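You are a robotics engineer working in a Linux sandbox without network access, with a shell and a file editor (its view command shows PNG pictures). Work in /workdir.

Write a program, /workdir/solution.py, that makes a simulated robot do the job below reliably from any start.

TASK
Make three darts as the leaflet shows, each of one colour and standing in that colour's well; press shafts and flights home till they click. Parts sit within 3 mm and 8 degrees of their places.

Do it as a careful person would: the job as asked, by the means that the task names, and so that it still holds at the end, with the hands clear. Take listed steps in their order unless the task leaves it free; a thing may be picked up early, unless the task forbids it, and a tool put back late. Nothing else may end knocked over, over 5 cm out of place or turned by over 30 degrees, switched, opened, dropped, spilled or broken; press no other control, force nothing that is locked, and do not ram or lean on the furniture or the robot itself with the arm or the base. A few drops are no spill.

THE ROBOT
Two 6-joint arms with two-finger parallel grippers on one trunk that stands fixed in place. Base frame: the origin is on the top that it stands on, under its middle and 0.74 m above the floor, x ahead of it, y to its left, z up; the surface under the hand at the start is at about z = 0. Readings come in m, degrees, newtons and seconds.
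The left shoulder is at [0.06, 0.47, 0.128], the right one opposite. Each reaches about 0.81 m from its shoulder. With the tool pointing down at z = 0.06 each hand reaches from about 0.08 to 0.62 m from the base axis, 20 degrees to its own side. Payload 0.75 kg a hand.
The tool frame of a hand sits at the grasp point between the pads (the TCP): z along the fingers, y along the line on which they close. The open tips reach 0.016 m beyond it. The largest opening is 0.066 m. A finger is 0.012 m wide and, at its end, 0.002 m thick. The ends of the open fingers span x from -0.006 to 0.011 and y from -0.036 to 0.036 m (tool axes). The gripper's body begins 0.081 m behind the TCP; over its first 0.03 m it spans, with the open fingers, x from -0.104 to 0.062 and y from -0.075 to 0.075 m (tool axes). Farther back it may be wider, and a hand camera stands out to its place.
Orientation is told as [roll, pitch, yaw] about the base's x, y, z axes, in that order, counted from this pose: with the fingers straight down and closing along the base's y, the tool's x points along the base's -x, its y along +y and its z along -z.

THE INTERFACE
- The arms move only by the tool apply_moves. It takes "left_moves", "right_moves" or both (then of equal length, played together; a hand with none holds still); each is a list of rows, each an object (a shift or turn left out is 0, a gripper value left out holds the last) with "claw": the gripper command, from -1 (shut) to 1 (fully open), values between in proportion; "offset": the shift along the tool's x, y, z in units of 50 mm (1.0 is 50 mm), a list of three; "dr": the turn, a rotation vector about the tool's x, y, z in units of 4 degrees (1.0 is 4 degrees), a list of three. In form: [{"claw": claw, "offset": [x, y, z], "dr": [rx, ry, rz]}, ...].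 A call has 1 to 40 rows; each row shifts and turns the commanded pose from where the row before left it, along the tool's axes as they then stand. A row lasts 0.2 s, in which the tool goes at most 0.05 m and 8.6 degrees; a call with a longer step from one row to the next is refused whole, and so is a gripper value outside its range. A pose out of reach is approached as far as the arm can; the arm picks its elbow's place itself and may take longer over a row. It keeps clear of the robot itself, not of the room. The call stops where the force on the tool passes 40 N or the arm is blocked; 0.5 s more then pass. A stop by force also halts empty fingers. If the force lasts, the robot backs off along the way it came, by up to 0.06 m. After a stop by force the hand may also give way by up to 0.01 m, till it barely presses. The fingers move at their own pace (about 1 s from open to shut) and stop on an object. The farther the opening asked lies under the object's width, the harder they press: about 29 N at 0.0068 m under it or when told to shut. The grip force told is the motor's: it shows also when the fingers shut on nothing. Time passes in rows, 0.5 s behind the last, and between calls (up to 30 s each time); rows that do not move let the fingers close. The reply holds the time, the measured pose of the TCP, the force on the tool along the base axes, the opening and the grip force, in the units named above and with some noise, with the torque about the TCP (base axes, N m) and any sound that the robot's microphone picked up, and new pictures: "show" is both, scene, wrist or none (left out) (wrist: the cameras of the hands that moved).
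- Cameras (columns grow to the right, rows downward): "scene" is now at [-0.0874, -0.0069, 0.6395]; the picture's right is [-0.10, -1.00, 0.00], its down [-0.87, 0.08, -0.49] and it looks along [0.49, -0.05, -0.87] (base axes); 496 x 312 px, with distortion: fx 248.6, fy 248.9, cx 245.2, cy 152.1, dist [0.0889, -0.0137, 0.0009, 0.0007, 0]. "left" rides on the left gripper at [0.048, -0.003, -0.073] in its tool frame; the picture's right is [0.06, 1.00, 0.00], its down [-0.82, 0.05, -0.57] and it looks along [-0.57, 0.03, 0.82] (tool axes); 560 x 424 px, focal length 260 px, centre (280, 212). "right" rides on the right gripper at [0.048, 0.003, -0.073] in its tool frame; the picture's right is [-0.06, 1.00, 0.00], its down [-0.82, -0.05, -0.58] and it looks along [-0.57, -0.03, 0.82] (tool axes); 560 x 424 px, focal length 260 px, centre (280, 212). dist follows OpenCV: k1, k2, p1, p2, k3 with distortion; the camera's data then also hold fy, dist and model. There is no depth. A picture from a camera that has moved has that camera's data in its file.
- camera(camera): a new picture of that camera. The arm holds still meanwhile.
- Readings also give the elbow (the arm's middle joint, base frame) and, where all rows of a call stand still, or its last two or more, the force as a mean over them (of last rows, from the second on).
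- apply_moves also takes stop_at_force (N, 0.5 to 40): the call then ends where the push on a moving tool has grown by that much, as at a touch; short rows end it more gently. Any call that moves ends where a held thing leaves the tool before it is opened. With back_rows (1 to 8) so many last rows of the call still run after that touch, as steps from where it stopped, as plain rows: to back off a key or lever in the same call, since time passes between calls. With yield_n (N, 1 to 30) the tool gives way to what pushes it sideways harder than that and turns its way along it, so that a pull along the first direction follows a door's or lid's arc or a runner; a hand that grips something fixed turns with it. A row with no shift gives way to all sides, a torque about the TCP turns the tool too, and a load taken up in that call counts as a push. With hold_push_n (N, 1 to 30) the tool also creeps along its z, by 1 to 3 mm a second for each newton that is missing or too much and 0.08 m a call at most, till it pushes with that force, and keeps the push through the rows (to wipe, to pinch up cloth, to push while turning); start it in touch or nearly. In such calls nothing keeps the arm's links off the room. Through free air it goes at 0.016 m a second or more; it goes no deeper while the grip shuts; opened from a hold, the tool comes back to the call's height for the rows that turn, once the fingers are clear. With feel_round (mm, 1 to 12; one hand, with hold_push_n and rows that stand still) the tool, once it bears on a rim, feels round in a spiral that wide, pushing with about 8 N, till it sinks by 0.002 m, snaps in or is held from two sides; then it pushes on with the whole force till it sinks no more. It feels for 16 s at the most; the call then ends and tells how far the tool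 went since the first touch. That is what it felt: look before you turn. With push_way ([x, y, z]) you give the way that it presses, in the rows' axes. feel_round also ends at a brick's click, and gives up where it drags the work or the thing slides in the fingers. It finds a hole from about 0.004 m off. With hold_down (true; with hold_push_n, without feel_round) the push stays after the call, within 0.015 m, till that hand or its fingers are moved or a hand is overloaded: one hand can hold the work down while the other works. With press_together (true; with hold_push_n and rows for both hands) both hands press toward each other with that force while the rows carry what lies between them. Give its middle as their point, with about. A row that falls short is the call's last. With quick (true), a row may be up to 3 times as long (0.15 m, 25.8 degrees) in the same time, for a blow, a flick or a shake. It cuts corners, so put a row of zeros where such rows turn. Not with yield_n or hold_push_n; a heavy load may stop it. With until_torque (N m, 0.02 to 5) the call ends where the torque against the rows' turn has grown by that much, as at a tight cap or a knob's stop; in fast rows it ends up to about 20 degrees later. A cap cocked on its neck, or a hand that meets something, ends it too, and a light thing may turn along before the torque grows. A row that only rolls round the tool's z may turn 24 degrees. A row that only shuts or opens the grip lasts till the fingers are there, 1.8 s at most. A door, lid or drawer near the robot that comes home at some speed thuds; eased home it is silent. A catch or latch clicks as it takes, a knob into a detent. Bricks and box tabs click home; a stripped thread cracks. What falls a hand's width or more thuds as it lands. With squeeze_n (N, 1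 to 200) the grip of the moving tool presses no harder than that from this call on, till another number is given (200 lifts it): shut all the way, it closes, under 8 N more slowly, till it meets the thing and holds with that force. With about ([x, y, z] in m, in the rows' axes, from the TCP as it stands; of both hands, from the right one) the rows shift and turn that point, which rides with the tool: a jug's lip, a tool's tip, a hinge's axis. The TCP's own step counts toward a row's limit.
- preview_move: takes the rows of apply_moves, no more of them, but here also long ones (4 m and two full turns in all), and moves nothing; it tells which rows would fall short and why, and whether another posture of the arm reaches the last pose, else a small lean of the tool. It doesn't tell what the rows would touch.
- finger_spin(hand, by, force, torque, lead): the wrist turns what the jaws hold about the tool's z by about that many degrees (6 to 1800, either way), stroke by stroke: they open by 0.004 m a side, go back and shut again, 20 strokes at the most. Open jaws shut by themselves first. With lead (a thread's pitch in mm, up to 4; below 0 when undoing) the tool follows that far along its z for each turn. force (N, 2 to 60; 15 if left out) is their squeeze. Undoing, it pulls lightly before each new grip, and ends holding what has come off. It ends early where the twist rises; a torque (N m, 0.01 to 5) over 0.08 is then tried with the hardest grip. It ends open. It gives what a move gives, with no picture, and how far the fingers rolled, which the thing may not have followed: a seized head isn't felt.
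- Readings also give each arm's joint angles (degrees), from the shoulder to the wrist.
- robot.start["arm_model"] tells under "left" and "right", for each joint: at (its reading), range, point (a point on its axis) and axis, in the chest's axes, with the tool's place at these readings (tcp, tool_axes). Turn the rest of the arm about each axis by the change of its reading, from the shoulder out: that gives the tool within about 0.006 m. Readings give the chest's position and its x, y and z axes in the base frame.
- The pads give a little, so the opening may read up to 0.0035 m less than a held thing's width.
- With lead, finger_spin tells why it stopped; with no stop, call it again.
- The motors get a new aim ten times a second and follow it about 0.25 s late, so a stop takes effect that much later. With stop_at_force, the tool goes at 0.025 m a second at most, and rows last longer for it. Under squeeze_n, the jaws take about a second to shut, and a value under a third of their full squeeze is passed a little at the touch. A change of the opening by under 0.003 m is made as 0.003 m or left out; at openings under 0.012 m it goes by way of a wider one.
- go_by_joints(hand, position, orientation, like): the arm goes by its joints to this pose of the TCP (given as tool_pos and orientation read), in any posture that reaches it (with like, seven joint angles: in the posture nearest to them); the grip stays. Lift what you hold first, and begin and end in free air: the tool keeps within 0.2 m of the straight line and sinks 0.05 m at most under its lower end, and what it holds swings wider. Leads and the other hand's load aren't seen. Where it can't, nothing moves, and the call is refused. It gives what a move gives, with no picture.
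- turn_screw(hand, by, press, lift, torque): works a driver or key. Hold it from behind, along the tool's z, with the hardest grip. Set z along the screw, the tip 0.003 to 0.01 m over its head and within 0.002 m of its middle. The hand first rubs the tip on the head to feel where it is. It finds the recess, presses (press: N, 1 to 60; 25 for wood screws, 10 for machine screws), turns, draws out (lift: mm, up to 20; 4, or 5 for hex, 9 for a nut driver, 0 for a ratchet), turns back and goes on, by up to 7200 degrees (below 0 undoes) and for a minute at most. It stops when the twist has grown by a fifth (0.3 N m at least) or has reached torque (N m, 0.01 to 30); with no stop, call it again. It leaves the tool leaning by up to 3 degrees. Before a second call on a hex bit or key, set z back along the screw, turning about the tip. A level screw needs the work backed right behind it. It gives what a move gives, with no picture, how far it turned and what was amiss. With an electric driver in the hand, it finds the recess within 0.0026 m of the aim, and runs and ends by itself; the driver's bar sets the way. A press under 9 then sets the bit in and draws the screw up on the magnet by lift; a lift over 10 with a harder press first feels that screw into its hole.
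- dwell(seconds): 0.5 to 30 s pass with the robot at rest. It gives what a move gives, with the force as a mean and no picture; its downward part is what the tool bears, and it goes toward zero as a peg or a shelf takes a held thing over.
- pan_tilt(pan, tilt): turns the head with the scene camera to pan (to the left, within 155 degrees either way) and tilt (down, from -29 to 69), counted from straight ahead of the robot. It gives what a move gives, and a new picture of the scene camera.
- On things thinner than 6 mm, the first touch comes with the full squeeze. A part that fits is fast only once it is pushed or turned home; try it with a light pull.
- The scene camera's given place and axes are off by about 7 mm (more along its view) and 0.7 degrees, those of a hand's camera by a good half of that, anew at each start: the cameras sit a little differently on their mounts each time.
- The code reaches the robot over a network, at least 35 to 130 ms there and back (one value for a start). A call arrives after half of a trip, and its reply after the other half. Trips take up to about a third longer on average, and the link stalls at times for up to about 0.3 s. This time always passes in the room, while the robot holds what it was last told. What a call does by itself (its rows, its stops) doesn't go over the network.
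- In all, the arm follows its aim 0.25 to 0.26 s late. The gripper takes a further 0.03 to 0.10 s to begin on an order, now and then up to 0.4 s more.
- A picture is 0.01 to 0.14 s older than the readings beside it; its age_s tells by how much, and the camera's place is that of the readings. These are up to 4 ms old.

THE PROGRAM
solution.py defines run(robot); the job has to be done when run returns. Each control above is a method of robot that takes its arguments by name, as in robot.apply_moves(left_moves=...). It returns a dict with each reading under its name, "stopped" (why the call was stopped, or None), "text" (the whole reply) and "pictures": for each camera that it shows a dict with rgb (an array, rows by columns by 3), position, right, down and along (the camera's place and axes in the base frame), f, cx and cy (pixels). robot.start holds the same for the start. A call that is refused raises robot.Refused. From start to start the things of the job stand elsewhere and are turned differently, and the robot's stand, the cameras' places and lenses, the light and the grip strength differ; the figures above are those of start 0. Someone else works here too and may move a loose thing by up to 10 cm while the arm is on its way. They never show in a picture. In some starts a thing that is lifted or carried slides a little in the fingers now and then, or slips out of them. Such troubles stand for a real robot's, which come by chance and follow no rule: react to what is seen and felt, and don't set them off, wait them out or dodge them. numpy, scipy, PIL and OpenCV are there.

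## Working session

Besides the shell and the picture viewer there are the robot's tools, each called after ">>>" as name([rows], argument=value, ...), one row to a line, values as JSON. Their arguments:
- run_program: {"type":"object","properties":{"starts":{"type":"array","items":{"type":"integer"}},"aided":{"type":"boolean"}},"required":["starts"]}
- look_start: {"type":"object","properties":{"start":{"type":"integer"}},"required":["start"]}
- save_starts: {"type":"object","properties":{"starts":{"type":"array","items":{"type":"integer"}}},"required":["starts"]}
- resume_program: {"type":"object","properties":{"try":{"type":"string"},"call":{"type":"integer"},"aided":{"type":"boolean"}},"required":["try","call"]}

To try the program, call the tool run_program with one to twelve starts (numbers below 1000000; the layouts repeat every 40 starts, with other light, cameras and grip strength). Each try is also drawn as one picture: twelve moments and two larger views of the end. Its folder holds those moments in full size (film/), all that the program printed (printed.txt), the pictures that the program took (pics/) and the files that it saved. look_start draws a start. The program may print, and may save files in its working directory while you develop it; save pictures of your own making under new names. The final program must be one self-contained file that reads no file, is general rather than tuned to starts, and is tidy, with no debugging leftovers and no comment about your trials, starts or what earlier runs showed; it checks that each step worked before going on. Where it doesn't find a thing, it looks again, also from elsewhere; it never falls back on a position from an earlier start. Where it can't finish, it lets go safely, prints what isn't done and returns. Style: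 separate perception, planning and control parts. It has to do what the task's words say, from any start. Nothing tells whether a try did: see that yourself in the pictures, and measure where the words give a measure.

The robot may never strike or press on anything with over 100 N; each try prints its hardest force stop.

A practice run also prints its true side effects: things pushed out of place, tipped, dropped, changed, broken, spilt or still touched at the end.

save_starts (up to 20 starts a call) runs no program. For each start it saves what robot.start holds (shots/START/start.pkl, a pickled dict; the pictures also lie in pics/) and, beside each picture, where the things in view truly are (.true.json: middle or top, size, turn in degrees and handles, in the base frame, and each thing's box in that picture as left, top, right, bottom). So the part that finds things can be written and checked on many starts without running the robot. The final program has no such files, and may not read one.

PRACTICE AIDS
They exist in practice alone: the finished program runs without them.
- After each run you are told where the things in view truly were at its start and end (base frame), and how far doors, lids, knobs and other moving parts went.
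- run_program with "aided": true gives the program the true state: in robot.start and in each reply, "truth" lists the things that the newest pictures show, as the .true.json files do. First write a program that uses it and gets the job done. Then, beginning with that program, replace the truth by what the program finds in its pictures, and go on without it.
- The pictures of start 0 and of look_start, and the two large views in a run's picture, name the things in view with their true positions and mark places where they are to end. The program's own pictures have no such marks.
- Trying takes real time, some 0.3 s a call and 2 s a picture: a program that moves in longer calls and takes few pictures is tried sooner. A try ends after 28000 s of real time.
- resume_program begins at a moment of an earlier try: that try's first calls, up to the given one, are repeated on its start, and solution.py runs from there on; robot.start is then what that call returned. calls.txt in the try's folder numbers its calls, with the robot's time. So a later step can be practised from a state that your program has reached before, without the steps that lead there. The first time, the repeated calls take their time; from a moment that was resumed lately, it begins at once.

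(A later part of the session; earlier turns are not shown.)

```bash
cd /workdir && cat src/70_rig.py src/80_job.py dev/tail.py
```

```text
# =============================================================================
# Control: moving soft joints accurately
# =============================================================================

PLAY = np.array([0.05, 0.5, 0.35, 0.18, 0.2, 0.16]) * DEG      # friction lag of a moving joint
FINE_STEPS = np.array([0.06, 0.02, 0.04, 0.3, 0.3, 0.1]) * DEG


class Rig:
    """The link to the robot.

    A joint trails its command by a steady sag, and by its friction against the
    way it last went. Both are added to the commands, and the sag is learnt anew
    from each free move.
    """

    def __init__(self, robot):
        self.robot = robot
        self.arms = {hand: Arm(hand) for hand in HANDS}
        self._note(robot.start)
        self.gains = {hand: np.ones(3) for hand in HANDS}
        self.command = dict(self.joints)
        self.aim = dict(self.joints)
        self.touching = dict.fromkeys(HANDS, False)
        self.sag = {hand: np.zeros(6) for hand in HANDS}
        self.way = {hand: np.zeros(6) for hand in HANDS}
        self.asked = {hand: self.opening(hand) for hand in HANDS}

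    def _note(self, reply):
        self.reply = reply
        self.joints = {hand: arm.read_joints(reply) for hand, arm in self.arms.items()}

    def tool(self, hand):
        return self.arms[hand].pose(self.joints[hand])

    def opening(self, hand):
        return self.reply[hand + '_opening']

    def solids(self, hand):
        return self.arms[hand].solids(self.joints[hand], self.opening(hand))

    def look(self, *hands):
        """Lets the arms come to rest and returns a view from each of these hands."""
        self._note(self.robot.apply_moves(**{hand + '_moves': [{}] for hand in hands}, show='wrist'))
        return [View(self.reply, hand, self.arms, self.gains[hand]) for hand in hands]

    def balance(self, views):
        """Sets each camera's white balance by these views, and applies it to them."""
        for hand in HANDS:
            own = [view for view in views if view.hand == hand]
            gains = colour_gains([view.image for view in own])
            self.gains[hand] = self.gains[hand] * gains
            for view in own:
                view.balance(gains)

    def _rows(self, hand, commands, start):
        """Rows of apply_moves through commanded postures, and the posture after each row."""
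        arm, rows, reached = self.arms[hand], [], []
        for end in commands:
            for count in itertools.count(1):
                postures = np.linspace(start, end, count + 1)
                poses = [arm.nominal_pose(joints) for joints in postures]
                moves = np.array([twist_of(invert(a) @ b) for a, b in zip(poses, poses[1:])])
                if (np.linalg.norm(moves.reshape(-1, 2, 3), axis=2) < (0.042, 8 * DEG)).all():
                    break
            rows += [{'offset': (move[:3] / 0.05).tolist(), 'dr': (move[3:] / (4 * DEG)).tolist()}
                     for move in moves]
            reached += list(postures[1:])
            start = end
        return rows, reached

    def reaches(self, hand, path):
        """Whether the robot itself finds a path from its present posture in reach."""
        rows, _ = self._rows(hand, path, self.command[hand])
        while len(rows) > 40:
            first, second = (nudge(np.r_[np.array(row['offset']) * 0.05, np.array(row['dr']) * 4 * DEG])
                             for row in rows[:2])
            move = twist_of(first @ second)
            rows[:2] = [{'offset': (move[:3] / 0.05).tolist(), 'dr': (move[3:] / (4 * DEG)).tolist()}]
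        return 'short' not in self.robot.preview_move(**{hand + '_moves': rows})['text']

    def _send(self, hand, commands):
        """Plays commanded postures and returns the text of the replies."""
        rows, reached = self._rows(hand, commands, self.command[hand])
        rows[0]['claw'] = float(np.clip(2 * self.asked[hand] / FULL_OPENING - 1, -1, 1))
        text = ''
        for first in range(0, len(rows), 40):
            self._note(self.robot.apply_moves(**{hand + '_moves': rows[first:first + 40]}))
            self.command[hand] = reached[:first + 40][-1]
            text += self.reply['text']
            if self.reply['stopped']:
                self.command[hand] = self.joints[hand]
                raise Setback(f'the {hand} arm was stopped: {self.reply["stopped"]}')
        return text

    def follow(self, hand, path, opening=None, torques=None, touching=False):
        """Moves through postures, one row each at least, and returns the replies' text.

        `torques` holds, for each posture, what the joints are to exert there.
        After a move that ends `touching` something, the readings tell nothing of the sag.
        """
        if opening is not None:
            self.asked[hand] = opening
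        way, commands = self.way[hand], []
        if not self.touching[hand]:
            self.aim[hand] = self.joints[hand]
            self.sag[hand] = np.clip(self.command[hand] - self.joints[hand] - PLAY * way, -3 * DEG, 3 * DEG)
        self.touching[hand], here = touching, self.aim[hand]
        for i, joints in enumerate(path):
            moving = np.abs(joints - here) > 0.05 * DEG
            way[moving] = np.sign(joints - here)[moving]
            here = np.where(moving, joints, here)
            give = 0 if torques is None else torques[i] / STIFFNESS
            commands.append(joints + self.sag[hand] + PLAY * way + give)
        self.aim[hand] = path[-1]
        return self._send(hand, commands)

    def glide(self, hand, tool, step=12 * MM, **how):
        """Moves the tool to a pose along a straight line."""
        arm = self.arms[hand]
        path = straight(arm, arm.pose(self.aim[hand]) if self.touching[hand] else self.tool(hand), tool, step)
        if path is None:
            raise Setback(f'the {hand} hand cannot reach that far')
        return self.follow(hand, path, **how)

    def settle(self, hand, tool, point, tolerance):
        """Brings the tool to a pose, and a point that it carries (in its frame) to within a tolerance.

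        Small misses are mended mostly by the wrist, whose steps are the finest.
        """
        arm, place = self.arms[hand], carry(tool, point)
        self.glide(hand, tool)
        for _ in range(5):
            miss = (place - carry(self.tool(hand), point)) * (1, 1, 0.4)
            dbg('   settle', miss / MM * (1, 1, 2.5))
            if np.linalg.norm(miss) < tolerance:
                return
            if np.linalg.norm(miss) > 2 * MM:
                self.glide(hand, tool)
                continue
            levers = np.array([arm.torques(self.joints[hand], axis, place) for axis in (X, Y, 0.4 * Z)])
            scaled = levers * FINE_STEPS
            step = scaled.T @ np.linalg.solve(scaled @ scaled.T + np.diag([0.01, 0.01, 0.09]) * MM ** 2, miss)
            self.follow(hand, [self.joints[hand] + step * FINE_STEPS])

    def grip(self, hand, opening):
        """Sets the fingers, the arm staying as it is, and returns the opening reached."""
        self.asked[hand] = opening
        self._send(hand, [self.command[hand]])
        return self.opening(hand)


# =============================================================================
# The job
# =============================================================================

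SOCKET_DEPTH = {SHAFT: 15 * MM, FLIGHT: 15 * MM}


def partner(hand):
    return HANDS[1 - HANDS.index(hand)]


def goal_for(scene, kind, dart):
    """Where a dart's part of some kind belongs."""
    if kind is NOSE:
        target, depth = scene.well(dart), STAND_TOP - WELL_FLOOR
    elif kind is COLLAR:
        target = scene.fitted(dart, SHAFT)
        depth = SHAFT.length - SOCKET_DEPTH[SHAFT] - MM
    else:
        target, depth = scene.fitted(dart, NOSE if kind is SHAFT else SHAFT), SOCKET_DEPTH[kind]
    seat = target.pose @ shift(Z * (target.kind.length - depth))
    return Goal([seat @ spin for spin in SPINS], depth, target, kind in SOCKET_DEPTH,
                (0, 18 * MM, 36 * MM) if kind is COLLAR else (0,))


class Job:
    def __init__(self, robot):
        self.rig = Rig(robot)
        self.arms = self.rig.arms
        self.scene = None

    # ---- getting about ----

    def load(self, hand):
        return next((part for part in self.scene.parts if part.hand == hand), None)

    def obstacles(self, hand):
        """Everything that a hand has to keep clear of, the other arm and its load included."""
        other = partner(hand)
        solids = self.scene.things() + self.scene.tops() + self.rig.solids(other)
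        if load := self.load(other):
            solids.append(load.kind.solid.at(self.rig.tool(other) @ load.held))
        return solids

    def make_room(self, hand, postures):
        """Sends the other hand home if it is in the way of these postures."""
        solids = [solid for joints in postures for solid in self.arms[hand].solids(joints, FULL_OPENING)]
        if least_gap(solids, self.rig.solids(partner(hand)), 30 * MM) < 30 * MM:
            self.go_home(partner(hand))

    def go_home(self, hand):
        self.travel(hand, home_joints(self.arms[hand]), alone=True)

    def travel(self, hand, joints, opening=None, alone=False):
        """Takes a hand to a posture. Unless it is to manage alone, the other hand makes way if need be."""
        rig, load = self.rig, self.load(hand)
        widest = max(rig.opening(hand), opening or 0)
        route = plan_route(self.arms[hand], rig.joints[hand], joints, widest, self.obstacles(hand),
                           load and load.kind.solid.at(load.held))
        if route and rig.reaches(hand, route):
            dbg('  travel', hand, len(route), joints / DEG)
            rig.follow(hand, route, opening)
        elif alone or self.load(partner(hand)):
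            raise Setback(f'the {hand} hand finds no clear way')
        else:
            self.go_home(partner(hand))
            self.travel(hand, joints, opening, alone=True)

    # ---- looking ----

    def survey(self):
        """Photographs the table from above, calibrates the arms and finds everything."""
        rig, views = self.rig, []
        rig.follow('right', [home_joints(self.arms['right'])])
        for hand in HANDS:
            for joints in survey_joints(self.arms[hand]):
                if rig.reaches(hand, [joints]):
                    rig.follow(hand, [joints])
                    views += rig.look(hand)
        rig.balance(views)
        self.scene = calibrate(self.arms, views)
        find_parts(self.scene, views)

    def aim_camera(self, hand, marks, wish, subject=None, reserved=(), shunned=()):
        """Takes an empty hand to where it sees the marks; tells whether there was such a place."""
        scene, shunned = self.scene, list(shunned)
        hiders = scene.things(subject) + scene.tops(sunk=MM) + self.rig.solids(partner(hand))
        for _ in range(4):
            joints = plan_view(self.arms[hand], self.rig.joints[hand], marks, wish,
                               self.obstacles(hand) + list(reserved), hiders, shunned)
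            if joints is None:
                break
            try:
                self.travel(hand, joints, FULL_OPENING, alone=True)
                return True
            except Setback:
                shunned.append(joints)
        return False

    # ---- handling ----

    def pick(self, part, transfer):
        rig, hand, arm = self.rig, transfer.hand, self.arms[transfer.hand]
        station = Station(arm, transfer.tool, LIFT, 2 * part.kind.radius, transfer.opening)
        self.make_room(hand, station.postures)
        self.travel(hand, station.postures[1], transfer.opening)
        planned = part.pose
        if not confirm(part, rig.look(hand), self.scene):
            part.pose = None
            raise Setback(f'the {part} is not where it was')
        correction = part.pose @ invert(planned)
        tool = correction @ transfer.tool
        dbg('  pick correction', (tool - transfer.tool)[:3, 3] / MM, twist_of(correction)[3:] / DEG)
        rig.glide(hand, tool @ shift(-Z * 9 * MM))
        rig.settle(hand, tool, Z * TIP, 0.8 * MM)
        held = invert(rig.tool(hand)) @ correction @ transfer.pose
        opening = rig.grip(hand, 0)
        dbg('  grip', opening / MM, rig.reply[hand + '_grip_force'])
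        if not -4.5 * MM < opening - 2 * part.kind.radius < 2 * MM:
            raise Setback(f'the fingers missed the {part}')
        pivot = shift(carry(held, Z * (part.kind.lowest_grip + 6 * MM)))
        squared = turn(np.cross(held[:3, 2], unit(held[:3, 2] * (1, 0, 1))))
        part.held = shift(pivot[:3, 3] * (1, 0, 1)) @ squared @ invert(pivot) @ held
        part.hand, part.pose, part.views = hand, None, []
        rig.touching[hand] = True
        rig.glide(hand, shift(Z * LIFT) @ rig.tool(hand))

    def aligned(self, part, goal, height):
        """The tool pose that holds a carried part in line with its target, some way above the mouth."""
        carried = self.rig.tool(part.hand) @ part.held
        mouth = goal.target.pose @ shift(Z * (goal.target.kind.length + height))
        spin = yaw_of((invert(mouth) @ carried)[:, 0])
        return mouth @ turn(Z * spin) @ invert(part.held)

    def line_up(self, part, goal, station):
        """Brings a part just above its mouth by what both cameras see."""
        rig, hand, target = self.rig, part.hand, goal.target
        watcher = partner(hand)
        reserved = [solid for joints in station.postures for solid in self.arms[hand].solids(joints, 0.03)]
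        marks = np.vstack([carry(rig.tool(hand) @ part.held, cylinder(part.kind.radius, 0, 8 * MM, 6)),
                           carry(target.pose, circle(target.kind.radius, target.kind.length, 12))])
        unsure, height, earlier, visited = rig.tool(hand)[:3, 1], HOVER, [], []
        across = np.cross(unsure, Z)

        def wish(eye):
            return 4 * (unit(eye[:2]) @ unit(across[:2])) ** 2 + 3 * unit(eye)[2] ** 2 + (np.linalg.norm(eye) / 0.17) ** 2

        self.aim_camera(watcher, marks, wish, target, reserved)
        for _ in range(6):
            views = rig.look(hand, watcher)
            if not measure_held(part, views, self.scene):
                raise Setback(f'the {part} is not seen in the fingers')
            covariance = measure_alignment(part, target, earlier + views, self.scene)
            variances, directions = np.linalg.eigh(covariance)
            offset = carry(rig.tool(hand), part.held[:3, 3]) - target.point(1)
            lean = angle_between((rig.tool(hand) @ part.held)[:3, 2], target.pose[:3, 2])
            dbg('  line up', offset / MM, 'lean %.1f' % (lean / DEG), 'sd', np.sqrt(variances) / MM, watch=(part, target, views))
            if variances[1] > (0.6 * MM) ** 2 and len(visited) < 2:
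                across = directions[:, 1]
                visited.append(rig.joints[watcher])
                earlier.append(views[1])
                self.aim_camera(watcher, marks, wish, target, reserved, visited)
                continue
            if height < HOVER and np.linalg.norm(offset[:2]) < 0.6 * MM and lean < 1.5 * DEG:
                return
            height = 4 * MM if np.linalg.norm(offset[:2]) < 5 * MM and lean < 4 * DEG else HOVER
            rig.settle(hand, self.aligned(part, goal, height), part.held[:3, 3], 0.35 * MM)

    def place(self, part, goal):
        rig, hand, arm = self.rig, part.hand, self.arms[part.hand]
        _, station = plan_place(self.scene, arm, part, part.held, goal)
        if station is None:
            raise Setback(f'the {part} cannot be put in place as it is held')
        self.make_room(hand, station.postures)
        seated = station.tool @ part.held
        if goal.target:
            drop = goal.target.point(1)[2] - seated[2, 3]
            self.travel(hand, arm.joints_for(shift(Z * (drop + HOVER)) @ station.tool))
            self.line_up(part, goal, station)
            self.insert(part, goal, drop)
        else:
            self.travel(hand, station.postures[-1])
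            rig.glide(hand, shift(Z * 8 * MM) @ station.tool)
            rig.settle(hand, station.tool, part.held[:3, 3], MM)
        seated = rig.tool(hand) @ part.held
        rig.touching[hand] = True
        rig.grip(hand, station.openings[0])
        part.hand, part.pose = None, seated
        rig.glide(hand, rig.tool(hand) @ shift(-Z * STAND_OFF))
        if goal.target:
            part.pose = goal.poses[0] @ turn(Z * yaw_of((invert(goal.poses[0]) @ seated)[:, 0]))
            part.dart = goal.target.dart
            views = rig.look(hand, partner(hand))
            fit = resting_fit(part, part.pose)
            fit.spread[2] = 4 * MM
            refine([fit], views, self.scene, (8, 5, 3, 2))
            fit.adopt()
            dbg('  placed', fit.support(), fit.state[:3] / MM, fit.state[3:] / DEG, 'top', part.point(1) / MM, watch=(part, goal.target, views))

    def insert(self, part, goal, drop):
        rig, hand, arm = self.rig, part.hand, self.arms[part.hand]

        def note(text):
            end = carry(rig.tool(hand), part.held[:3, 3]) - goal.target.point(1)
            dbg('   in', end / MM, rig.reply[hand + '_contact_force'], [line for line in text.split('\n') if 'sound' in line.lower() or 'click' in line.lower()])
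            return end
        start = rig.tool(hand)
        height = note('')[2]
        depths = [6 * MM, drop] if not goal.pressed else np.arange(3, 22, 3) * MM
        for depth in depths:
            end = note(rig.glide(hand, shift(-goal.target.pose[:3, 2] * (height + depth)) @ start, 3 * MM if depth < 0.03 else 10 * MM, touching=True))
            if depth + end[2] > 3.5 * MM:
                break
        if goal.pressed:
            joints = arm.joints_for(shift(-goal.target.pose[:3, 2] * (height - end[2])) @ start)
            for force in (5, 10, 15, 20, 25, 30, 0):
                text = rig.follow(hand, [joints], torques=[arm.torques(joints, -force * Z, goal.target.point(1))], touching=True)
                dbg('   force', force)
                note(text)
                if 'click' in text:
                    note(rig.follow(hand, [joints], touching=True))
                    break

    def fit_part(self, kind, dart):
        scene = self.scene
        goal = goal_for(scene, kind, dart)
        loose = [part for part in scene.others()
                 if part.kind is kind and not part.dart and part.colour in (dart, 'brass')]
        plans = [(plan_transfer(scene, self.arms, part, goal), part) for part in loose]
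        transfer, part = min(plans, key=lambda plan: plan[0].cost if plan[0] else np.inf)
        if transfer is None or transfer.cost > 9:
            first, spare = plan_detour(scene, self.arms, part, goal)
            self.pick(part, first)
            self.place(part, spare)
            transfer = plan_transfer(scene, self.arms, part, goal)
        dbg(part, 'by', transfer.hand, 'cost %.1f' % transfer.cost, 'tilt', angle_between(transfer.tool[:3, 2], -transfer.pose[:3, 2]) / DEG)
        self.pick(part, transfer)
        self.place(part, goal)


def run(robot):
    job = Job(robot)
    job.survey()
    for kind in (NOSE, SHAFT, COLLAR, FLIGHT):
        for dart in COLOURS[::-1]:
            job.fit_part(kind, dart)
    for hand in HANDS:
        job.go_home(hand)

# ---------------- development only ----------------
import pickle, time, traceback
np.set_printoptions(precision=1, suppress=True, linewidth=200)
_LOG = []; _TILES = []; _STATE = {}; _OUT = []
def dbg(*a, watch=None):
    r = _LOG[-1][2] if _LOG else {}
    _OUT.append('%4d %5.1f ' % (len(_LOG), _STATE.get('clock', 0)) + ' '.join('%.2f' % x if isinstance(x, float) else str(x) for x in a))
    if watch:
        part, target, views = watch
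        for v in views:
            sol = [p.kind.solid.at(v.tools[p.hand] @ p.held if p.hand else p.pose) for p in (part, target) if p is not None and (p.hand or p.pose is not None)]
            c = v.project(target.point(1) if target is not None and target.pose is not None else sol[0].centre)[0]; R, S = 55, 2
            c = np.clip(c, (R, R - 20), v.size - R)
            M = np.array([[S, 0, (R - c[0]) * S], [0, S, (R - c[1]) * S]])
            t = cv2.warpAffine(v.image[..., ::-1], M, (2 * R * S, 2 * R * S), flags=cv2.INTER_CUBIC)
            for so in sol:
                for q in v.project(visible_outline(v, so)[0])[0]:
                    x, y = (M @ np.r_[q, 1]).round().astype(int)
                    if 0 <= x < 2 * R * S and 0 <= y < 2 * R * S: t[y, x] = 255
            cv2.putText(t, '%d %s' % (len(_LOG), v.hand[0]), (2, 14), 0, 0.5, (0, 255, 255), 1); _TILES.append(t)
class _Proxy:
    def __init__(self, robot): self._r = robot; self.start = robot.start; self.Refused = robot.Refused
    def __getattr__(self, name):
        f = getattr(self._r, name)
        def call(**k):
            r = f(**k); _LOG.append((name, k, r)); _STATE['clock'] = r.get('clock', _STATE.get('clock', 0)) or 0
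            return r
        return call
_run = run
def run(robot):
    t = time.process_time()
    try: _run(_Proxy(robot))
    except BaseException: _OUT.append(traceback.format_exc()); print(traceback.format_exc()[-600:])
    _OUT.append('cpu %.0f s, clock %.0f' % (time.process_time() - t, _STATE['clock']))
    open('trace.txt', 'w').write('\n'.join(_OUT) + '\n')
    pickle.dump((robot.start, _LOG), open('log.pkl', 'wb'))
    for k in range(0, len(_TILES), 48):
        T = _TILES[k:k + 48]; T += [T[0] * 0] * (-len(T) % 8)
        cv2.imwrite('tiles%d.png' % (k // 48), np.vstack([np.hstack(T[i:i + 8]) for i in range(0, len(T), 8)]))
```

```bash
cd /workdir && cat src/40_pictures.py src/50_parts.py
```

```text
# =============================================================================
# Perception: pictures and edges
# =============================================================================

def above(value, limit, width):
    """A soft test that goes from 0 to 1 as the value passes the limit."""
    return np.clip(0.5 + (value - limit) / width, 0, 1)


def colour_gains(images):
    """The gains that turn the table in a camera's pictures a middling grey."""
    pixels = np.array(images)[:, ::3, ::3].reshape(-1, 3).astype(np.float32)
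    red, green, blue = np.log(pixels + 6).T
    greyish = (pixels.max(1) > 90) & (np.abs(red - green + 0.09) < 0.12) & (np.abs(blue - green) < 0.15)
    return 150 / np.median(pixels[greyish], axis=0) if greyish.any() else np.ones(3)


def likeness(colour, rgb):
    """How much each pixel looks like a material, mostly from 0 to 1."""
    red, green, blue = np.moveaxis(np.log(rgb.astype(np.float32) + 6), -1, 0)
    if colour == 'red':
        return above(red - green, 0.55, 0.25) * above(blue - green, -0.32, 0.1)
    if colour == 'green':
        return above(green - red, 0.2, 0.25) * above(green - blue, 0.13, 0.12)
    if colour == 'blue':
        return above(blue - red, 0.35, 0.25) * above(blue - green, 0.17, 0.12)
    if colour == 'brass':
        return above(2 * green - blue - red, 0.23, 0.2) * above(0.24, np.abs(red - green - 0.2), 0.08)
    if colour == 'wood':
        return above(red - blue, 0.17, 0.12) * above(green - red, -0.5, 0.1)
    if colour == 'dark':
        return above(-green, -np.log(95), 0.4)
    return (red + green + blue) / 1.5       # 'bright': only differences count


class View:
    """A hand camera's picture, with the state of both arms when it was taken."""

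    def __init__(self, reply, hand, arms, gains):
        picture = reply['pictures'][hand]
        self.hand = hand
        self.image = cv2.GaussianBlur(np.ascontiguousarray(picture['rgb']), (0, 0), 0.7)
        self.balance(gains)
        self.size = np.array(self.image.shape[1::-1])
        self.focal = picture['f']
        self.middle = np.array([picture['cx'], picture['cy']]) - 0.5
        left, _, right = np.linalg.svd(np.c_[picture['right'], picture['down'], picture['along']])
        self.reported = shift(picture['position'])
        self.reported[:3, :3] = left @ right
        self.joints = {h: arms[h].read_joints(reply) for h in HANDS}
        self.openings = {h: reply[h + '_opening'] for h in HANDS}
        self.place(arms)

    def balance(self, gains):
        self.image = np.clip(self.image * gains + 0.5, 0, 255).astype(np.uint8)

    def place(self, arms):
        """Works out where the camera and the hands were, by the arms' calibration."""
        self.pose = arms[self.hand].camera_pose(self.joints[self.hand], self.reported)
        self.eye = self.pose[:3, 3]
        self.tools = {h: arms[h].pose(self.joints[h]) for h in HANDS}
        self.hands = []
        for h in HANDS:
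            solids = arms[h].solids(self.joints[h], self.openings[h])
            self.hands += solids[:2] if h == self.hand else solids

    def project(self, points):
        """Pixels and depths of points."""
        local = (points - self.eye) @ self.pose[:3, :3]
        depth = np.maximum(local[..., 2], 1e-4)
        return self.middle + self.focal * local[..., :2] / depth[..., None], depth

    def frames(self, pixels, border=3):
        return ((pixels > border) & (pixels < self.size - 1 - border)).all(-1)

    def at_height(self, pixel, height):
        """The point at some height that a pixel looks at."""
        ray = self.pose[:3, :3] @ np.r_[(pixel - self.middle) / self.focal, 1]
        return self.eye + ray * (height - self.eye[2]) / min(ray[2], -1e-3)

    def sample(self, pixels):
        """Colours at a two-dimensional array of pixels."""
        return cv2.remap(self.image, pixels.astype(np.float32), None, cv2.INTER_LINEAR,
                         borderMode=cv2.BORDER_REPLICATE)

    def mask(self, colour, level=0.5):
        return (likeness(colour, self.image) > level) & (self.image.max(2) > 30)

    def blobs(self, colour, least=12, level=0.5):
        """The patches of one colour, each as an array of pixels."""
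        mask = self.mask(colour, level)
        _, labels, stats, _ = cv2.connectedComponentsWithStats(mask.astype(np.uint8))
        return [np.argwhere(labels[y:y + h, x:x + w] == i)[:, ::-1] + (x, y)
                for i, (x, y, w, h, area) in enumerate(stats) if i and area >= least]

    def motion_rows(self, points, normals):
        """How many pixels the points move along picture normals for a twist about the origin."""
        pixels, depth = self.project(points)
        slant = -((pixels - self.middle) * normals).sum(1) / self.focal
        gradient = np.c_[normals, slant] @ self.pose[:3, :3].T * (self.focal / depth)[:, None]
        return np.c_[gradient, np.cross(points, gradient)]


@dataclass
class Edges:
    """The outline of a model in one view, set against the edges found there."""
    normals: np.ndarray         # in the picture, away from the coloured side
    rows: np.ndarray            # see View.motion_rows
    weights: np.ndarray
    offsets: np.ndarray         # pixels from the outline to the edge
    found: np.ndarray


def visible_outline(view, solid, hiders=(), alike=(), floor=-1.0):
    """Points of a solid's outline above `floor` that should show as edges, with normals and weights.

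    `hiders` matter where they stand in front, things of like colour also behind.
    """
    points, outward, along = solid.contour(view.eye)
    pixels, depth = view.project(points)
    kept = view.frames(pixels) & (depth > 0.03) & (points[:, 2] > floor)
    beside = points + outward * (2 * depth / view.focal)[:, None]
    tests = [(other, points, 2 * MM, 1.0) for other in view.hands]
    tests += [(other, points, 0.3 * MM, 1.0) for other in hiders]
    tests += [(other, beside, 0.0, 9.0) for other in (solid, *alike)]
    for other, targets, margin, upto in tests:
        if kept.any():
            kept[kept] = ~other.blocks(view.eye, targets[kept], margin, upto)
    spans = np.linalg.norm(view.project(points[kept] + along[kept])[0] - pixels[kept], axis=1)
    return points[kept], unit(outward[kept] @ view.pose[:3, :2]), np.minimum(spans / 3, 1)


def edge_offsets(view, pixels, normals, colour, reach):
    """Searches along each normal for the place where a colour ends."""
    steps = np.arange(-reach - 4, reach + 4.1, 0.5)
    rgb = view.sample(pixels[:, None] + normals[:, None] * steps[:, None]).astype(np.float32)
    like = likeness(colour, rgb)
    inner = np.arange(8, len(steps) - 8)
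    contrast = sum(like[:, inner - k] - like[:, inner + k] for k in (2, 3, 4, 5)) / 4
    sharpness = like[:, inner - 1] - like[:, inner + 1]
    best = np.argmax(contrast + 0.05 * sharpness - 0.1 * np.abs(steps[inner]) / reach, axis=1)
    line = np.arange(len(best))
    change = rgb[line, inner[best] + 4] - rgb[line, inner[best] - 4]
    slope = np.maximum(np.einsum('nsc,nc->ns', np.gradient(rgb, axis=1), change), 0)
    offsets = steps[inner[best]]
    for _ in range(4):
        weights = slope ** 2 * np.exp(-0.3 * (steps - offsets[:, None]) ** 2) + 1e-9
        offsets = weights @ steps / weights.sum(1)
    return offsets, contrast[line, best] > 0.45


def find_edges(view, solid, colour, reach, hollow=False, **hidden):
    """Edges near a solid's outline, or None if it is out of sight. A hollow has the colour outside."""
    points, normals, weights = visible_outline(view, solid, **hidden)
    if weights.sum() < 1:
        return None
    normals = -normals if hollow else normals
    offsets, found = edge_offsets(view, view.project(points)[0], normals, colour, reach)
    return Edges(normals, view.motion_rows(points, normals), weights, offsets, found)


def robust_step(rows, offsets, weights, state, spread, tolerance):
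    """The change of a state that best explains measured offsets, and its covariance.

    Beforehand the state is expected at zero within `spread`. Offsets that stay
    unexplained by more than `tolerance` count less and less.
    """
    scaled, step = rows * spread, np.zeros(len(state))
    for widening in (4, 2, 1.4, 1, 1, 1):
        misses = (offsets - scaled @ step) / (tolerance * widening)
        trust = weights / tolerance ** 2 / (1 + misses ** 2)
        information = scaled.T @ (scaled * trust[:, None]) + np.eye(len(state))
        step = np.linalg.solve(information, scaled.T @ (offsets * trust) - state / spread)
    return step * spread, np.linalg.inv(information) * np.outer(spread, spread)


# =============================================================================
# Perception: the parts
# =============================================================================

@dataclass(eq=False)
class Fit:
    """A pose of a part that is being fitted to pictures.

    The pose may differ from `start` by a twist about `pivot` of the size `spread`.
    For a part in a hand, both are given in that hand's tool frame.
    """
    part: Part
    start: np.ndarray
    pivot: np.ndarray
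    spread: np.ndarray
    hand: str = None
    state: np.ndarray = field(default_factory=lambda: np.zeros(6))
    outline: Counter = field(default_factory=Counter)       # per view: how much of it should show
    matched: Counter = field(default_factory=Counter)       # per view: how much of it does show

    def carrier(self, view):
        return view.tools[self.hand] if self.hand else np.eye(4)

    def pose(self):
        return self.pivot @ nudge(self.state) @ invert(self.pivot) @ self.start

    def solid(self, view):
        return self.part.kind.solid.at(self.carrier(view) @ self.pose())

    def adopt(self):
        """Gives the part the fitted pose."""
        if self.hand:
            self.part.held = self.pose()
        else:
            self.part.pose, self.part.views = self.pose(), [view for view, _ in self.matched.most_common(5)]

    def support(self, views=None):
        """The share of the visible outline that the pictures bear out."""
        views = views or list(self.outline)
        return sum(self.matched[view] for view in views) / (sum(self.outline[view] for view in views) + 2)


def resting_fit(part, pose, slack=4 * MM):
    """A fit for a part that stands or lies on something."""
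    axis = pose[:3, 2]
    if abs(axis[2]) > 0.8:
        lean = (0.7 if part.kind in (NOSE, COLLAR) and not part.dart else 3) * DEG
        spin = 15 * DEG if part.kind is FLIGHT else 1e-6
        return Fit(part, pose, shift(pose[:3, 3]), np.array([slack, slack, 0.7 * MM, lean, lean, spin]))
    pivot = shift(carry(pose, Z * part.kind.length / 2)) @ turn(Z * yaw_of(axis))
    rise, roll, pitch = (3, 12, 6) if part.kind is FLIGHT else (0.7, 1e-6, 2)
    return Fit(part, pose, pivot, np.array([slack, slack, rise * MM, roll * DEG, pitch * DEG, 15 * DEG]))


def part_edges(view, part, pose, reach, hiders, alike):
    """Edges of a part's outline, and of the mouths of its holes that face the camera."""
    found = [find_edges(view, part.kind.solid.at(pose), part.colour, reach, hiders=hiders, alike=alike)]
    for end in part.kind.holes:
        mouth = pose @ shift(Z * end * part.kind.length)
        if unit(view.eye - mouth[:3, 3]) @ mouth[:3, 2] * (2 * end - 1) > 0.4:
            found.append(find_edges(view, MOUTH.at(mouth), 'bright', min(reach, 3), hollow=True, hiders=hiders))
    return [edges for edges in found if edges]


def refine(fits, views, scene, reaches=(5, 3, 2, 2)):
    """Fits poses jointly to the edges in the views, and returns their states' covariance.

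    Each view may be a little shifted and may show things a little too wide.
    """
    fitted = [fit.part for fit in fits]
    still = [(part.colour, part.solid()) for part in scene.others() if part not in fitted]
    furniture = scene.fixtures + scene.tops(sunk=MM)
    middle = fits[0].solid(views[-1]).centre
    wobbles = [0.25 + 0.5 * MM * view.focal / np.linalg.norm(middle - view.eye) for view in views]
    spread = np.concatenate([fit.spread for fit in fits] + [(size, size, 0.3) for size in wobbles])
    state = np.zeros(len(spread))
    state[:6 * len(fits)] = np.concatenate([fit.state for fit in fits])
    covariance = np.diag(spread ** 2)
    for reach in reaches:
        sightings = []
        for (j, view), (i, fit) in itertools.product(enumerate(views), enumerate(fits)):
            around = still + [(other.part.colour, other.solid(view)) for other in fits if other is not fit]
            for edges in part_edges(view, fit.part, fit.carrier(view) @ fit.pose(), reach + wobbles[j],
                                    furniture + [solid for _, solid in around],
                                    [solid for colour, solid in around if colour == fit.part.colour]):
                rows = np.zeros((len(edges.weights), len(spread)))
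                pivot = fit.carrier(view) @ fit.pivot @ shift(fit.state[:3])
                rows[:, 6 * i:6 * i + 6] = edges.rows @ twist_map(pivot)
                own = slice(6 * len(fits) + 3 * j, 6 * len(fits) + 3 * j + 3)
                rows[:, own] = np.c_[edges.normals, np.ones(len(rows))]
                sightings.append((fit, view, edges, rows, edges.offsets - rows[:, own] @ state[own]))
        for fit in fits:
            fit.outline, fit.matched = Counter(), Counter()
        if not sightings:
            break
        step, covariance = robust_step(
            np.vstack([rows for *_, rows, _ in sightings]),
            np.concatenate([offsets for *_, offsets in sightings]),
            np.concatenate([edges.weights * edges.found for _, _, edges, _, _ in sightings]),
            state, spread, reach / 4)
        state += step
        for i, fit in enumerate(fits):
            fit.state = state[6 * i:6 * i + 6].copy()
        for fit, view, edges, rows, offsets in sightings:
            fit.outline[view] += edges.weights.sum()
            fit.matched[view] += edges.weights @ (edges.found & (np.abs(offsets - rows @ step) < 1.2))
    return covariance[:6 * len(fits), :6 * len(fits)]


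def silhouette(view, solid, corner, shape):
    """The pixels that a solid covers in a window of the picture."""
    mask = np.zeros(shape, np.uint8)
    for corners in solid.pieces():
        pixels = np.clip(view.project(corners)[0] - corner, -2000, 2000)
        cv2.fillConvexPoly(mask, cv2.convexHull((pixels * 8).round().astype(np.int32)), 1, shift=3)
    return mask.astype(bool)


def resting_turns(kind):
    """The ways in which a kind of part may be turned when it rests on a level top."""
    yaws = np.arange(0, 360 if kind in (NOSE, FLIGHT) else 180, 5 if kind is SHAFT else 15) * DEG
    if kind is FLIGHT:
        turns = [turn(Y * 85 * DEG) @ turn(Z * roll * DEG) for roll in (0, 30, 60, 90)]
    else:
        turns = [turn(Y * 90 * DEG)]
    return [turn(Z * yaw) @ lying for yaw in yaws for lying in turns] + [np.eye(4)] * (kind in (NOSE, COLLAR))


def poses_for_blob(view, blob, kind, scene):
    """Resting poses of a kind of part that would look like a blob: standing, and the likeliest lying."""
    corner = blob.min(0) - 25
    patch = np.zeros(np.ptp(blob, axis=0)[::-1] + 51, bool)
    patch[tuple((blob - corner).T[::-1])] = True
    rated = []
    for turned in resting_turns(kind):
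        solid = kind.solid.at(turned)
        middle = carry(turned, Z * kind.length * (0.44 if kind is FLIGHT else 0.5))
        for floor in (0.0, BOARD_TOP, STAND_TOP):
            place = view.at_height(blob.mean(0), floor + middle[2] - solid.points[:, 2].min())
            if any(scene.floor(place + aside * 6 * MM) == floor for aside in (X, Y, -X, -Y)):
                covered = silhouette(view, solid.at(shift(place - middle)), corner, patch.shape)
                rated.append(((covered & patch).sum() / (covered | patch).sum(), floor,
                              shift(place - middle) @ turned))
    chosen = []
    for overlap, floor, pose in sorted(rated, key=lambda entry: (entry[2][2, 2] < 0.9, -entry[0])):
        if overlap > 0.3 and all(floor != other_floor or np.abs(pose - other)[:3, :3].max() > 0.6
                                 for other_floor, other in chosen):
            chosen.append((floor, pose))
    return [pose for _, pose in chosen[:4]]


def is_explained(view, blob, colour, scene):
    """Whether a blob shows something known, or something beyond the working area."""
    points = np.array([view.at_height(pixel, -MM) for pixel in blob[::len(blob) // 12]])
    known = [scene.leaflet] + [part.solid() for part in scene.others() if part.colour == colour]
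    if colour in COLOURS:
        known.append(RING.at(scene.stand @ shift(WELL_PLACES[colour])))
    covered = np.any([solid.blocks(view.eye, points, 2 * MM) for solid in known + TRUNK + view.hands], axis=0)
    outside = (np.abs(points[:, :2] - (0.3, 0)) > (0.42, 0.64)).any(1)
    size = np.ptp(blob, axis=0).max() / view.focal * np.linalg.norm(points.mean(0) - view.eye)
    return (covered | outside).mean() > 0.6 or not 6 * MM < size < 0.2


def hole_evidence(part, pose, views, scene):
    """How well the pictures agree that the part's ends are dark just where it has holes."""
    kind, evidence = part.kind, 0.0
    hiders = scene.things(part) + scene.tops(sunk=MM)
    for view, end in itertools.product(views, (0, 1) if kind.holes else ()):
        face = pose @ shift(Z * end * kind.length)
        points = carry(face, np.vstack([circle(1.2 * MM, 0, 8), circle(0.75 * kind.radius, 0, 8)]))
        sight = view.eye - face[:3, 3]
        size = view.focal * kind.radius * (2 * end - 1) * (face[:3, 2] @ sight) / (sight @ sight)
        pixels = view.project(points)[0]
        if size > 2.5 and view.frames(pixels).all() and not any(
                solid.blocks(view.eye, points).any() for solid in hiders + view.hands):
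            middle, rim = np.log(view.sample(pixels.reshape(2, 8, 2)).mean(2) + 6)
            darkness = np.clip(np.median(rim) - middle.mean() - 0.15, -0.15, 0.15)
            evidence += min(size, 10) * darkness * (1 if end in kind.holes else -1)
    return evidence


def rating(fit, scene):
    return (sum(fit.matched.values()) * fit.support()
            + 8 * hole_evidence(fit.part, fit.pose(), list(fit.outline), scene))


def is_convincing(fit):
    """Whether two views, or one near one, show most of a fitted outline."""
    good = [fit.matched[view] for view in fit.outline if fit.support([view]) > 0.5]
    return fit.support() > 0.5 and (len(good) > 1 or sum(good) > 14)


def find_parts(scene, views):
    """Looks in the views for the parts whose places are not known."""
    def accept(fits, source=None):
        for fit in fits:
            if source:
                refine([fit], [source], scene, (4, 3))
            if not source or fit.support() > 0.35:
                refine([fit], views, scene)
        best = max(fits, key=lambda fit: rating(fit, scene), default=None)
        if best and is_convincing(best):
            best.adopt()

    for part in scene.missing():
        if part.kind is SHAFT:
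            accept([resting_fit(part, scene.boards[0] @ shift(hole), 1.5 * MM) for hole in RACK_HOLES])
    for colour in (*COLOURS, 'brass'):
        blobs = [(view, blob) for view in views for blob in view.blobs(colour)
                 if view.frames(blob, 1).all()]
        for view, blob in sorted(blobs, key=lambda entry: -len(entry[1])):
            missing = {part.kind: part for part in scene.missing() if part.colour == colour}
            if missing and not is_explained(view, blob, colour, scene):
                accept([resting_fit(part, pose) for part in missing.values()
                        for pose in poses_for_blob(view, blob, part.kind, scene)], view)


def confirm(part, views, scene):
    """Refines a resting part's pose by new views: True if they show it there, False if not, else None."""
    fit = resting_fit(part, part.pose)
    refine([fit], views, scene)
    if sum(fit.outline.values()) < 8:
        return None
    if fit.support() < 0.4:
        return False
    refine([fit], part.views + views, scene, (3, 2))
    if fit.support(views) < 0.4:
        return False
    fit.adopt()
    return True


def held_fit(part, slide=0.0, swing=0.0):
    """A fit for a carried part, which may have slid along its axis and swung between the pads."""
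    pivot = shift(carry(part.held, Z * (part.kind.lowest_grip + 6 * MM)) * (1, 0, 1))
    start = pivot @ turn(Y * swing) @ invert(pivot) @ part.held @ shift(Z * slide)
    spread = np.array([2 * MM, 0.3 * MM, 2 * MM, 0.7 * DEG, 4 * DEG, 0.7 * DEG])
    if part.kind is FLIGHT:
        pivot[:3, :3] = start[:3, :3] @ turn(Z * (yaw_of(start[1, :2]) - 90 * DEG))[:3, :3]
        spread[5] = 10 * DEG
    return Fit(part, start, pivot, spread, part.hand)


def measure_held(part, views, scene):
    """Updates how a part sits in the fingers, and tells whether the views show it there."""
    fits = []
    for slide, swing in sorted(itertools.product((0, 6, -6), (0, 7, -7, 16, -16, 28, -28)), key=np.linalg.norm):
        fits.append(held_fit(part, slide * MM, swing * DEG))
        refine(fits[-1:], views, scene, (7, 4, 3, 2))
        if fits[-1].support() > 0.7:
            break
    best = max(fits, key=lambda fit: sum(fit.matched.values()) * fit.support())
    if best.support() > 0.45:
        best.adopt()
    return best.support() > 0.45


def measure_alignment(part, target, views, scene):
    """Fits a carried part together with what it is to enter.

    Returns the covariance of the level offset between its lower end and the mouth.
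    """
    carried, resting = held_fit(part), resting_fit(target, target.pose, 1.2 * MM)
    covariance = refine([carried, resting], views, scene)
    for fit in (carried, resting):
        if fit.support() < 0.4:
            raise Setback(f'the {fit.part} is not seen where it should be')
        fit.adopt()
    tool = carried.carrier(views[-1])
    rows = [np.c_[np.eye(3), np.cross(np.eye(3), point).T] @ twist_map(pivot) for point, pivot in (
        (carry(tool, part.held[:3, 3]), tool @ carried.pivot), (target.point(1), resting.pivot))]
    offset = np.c_[rows[0], -rows[1]][:2]
    return offset @ covariance @ offset.T
```

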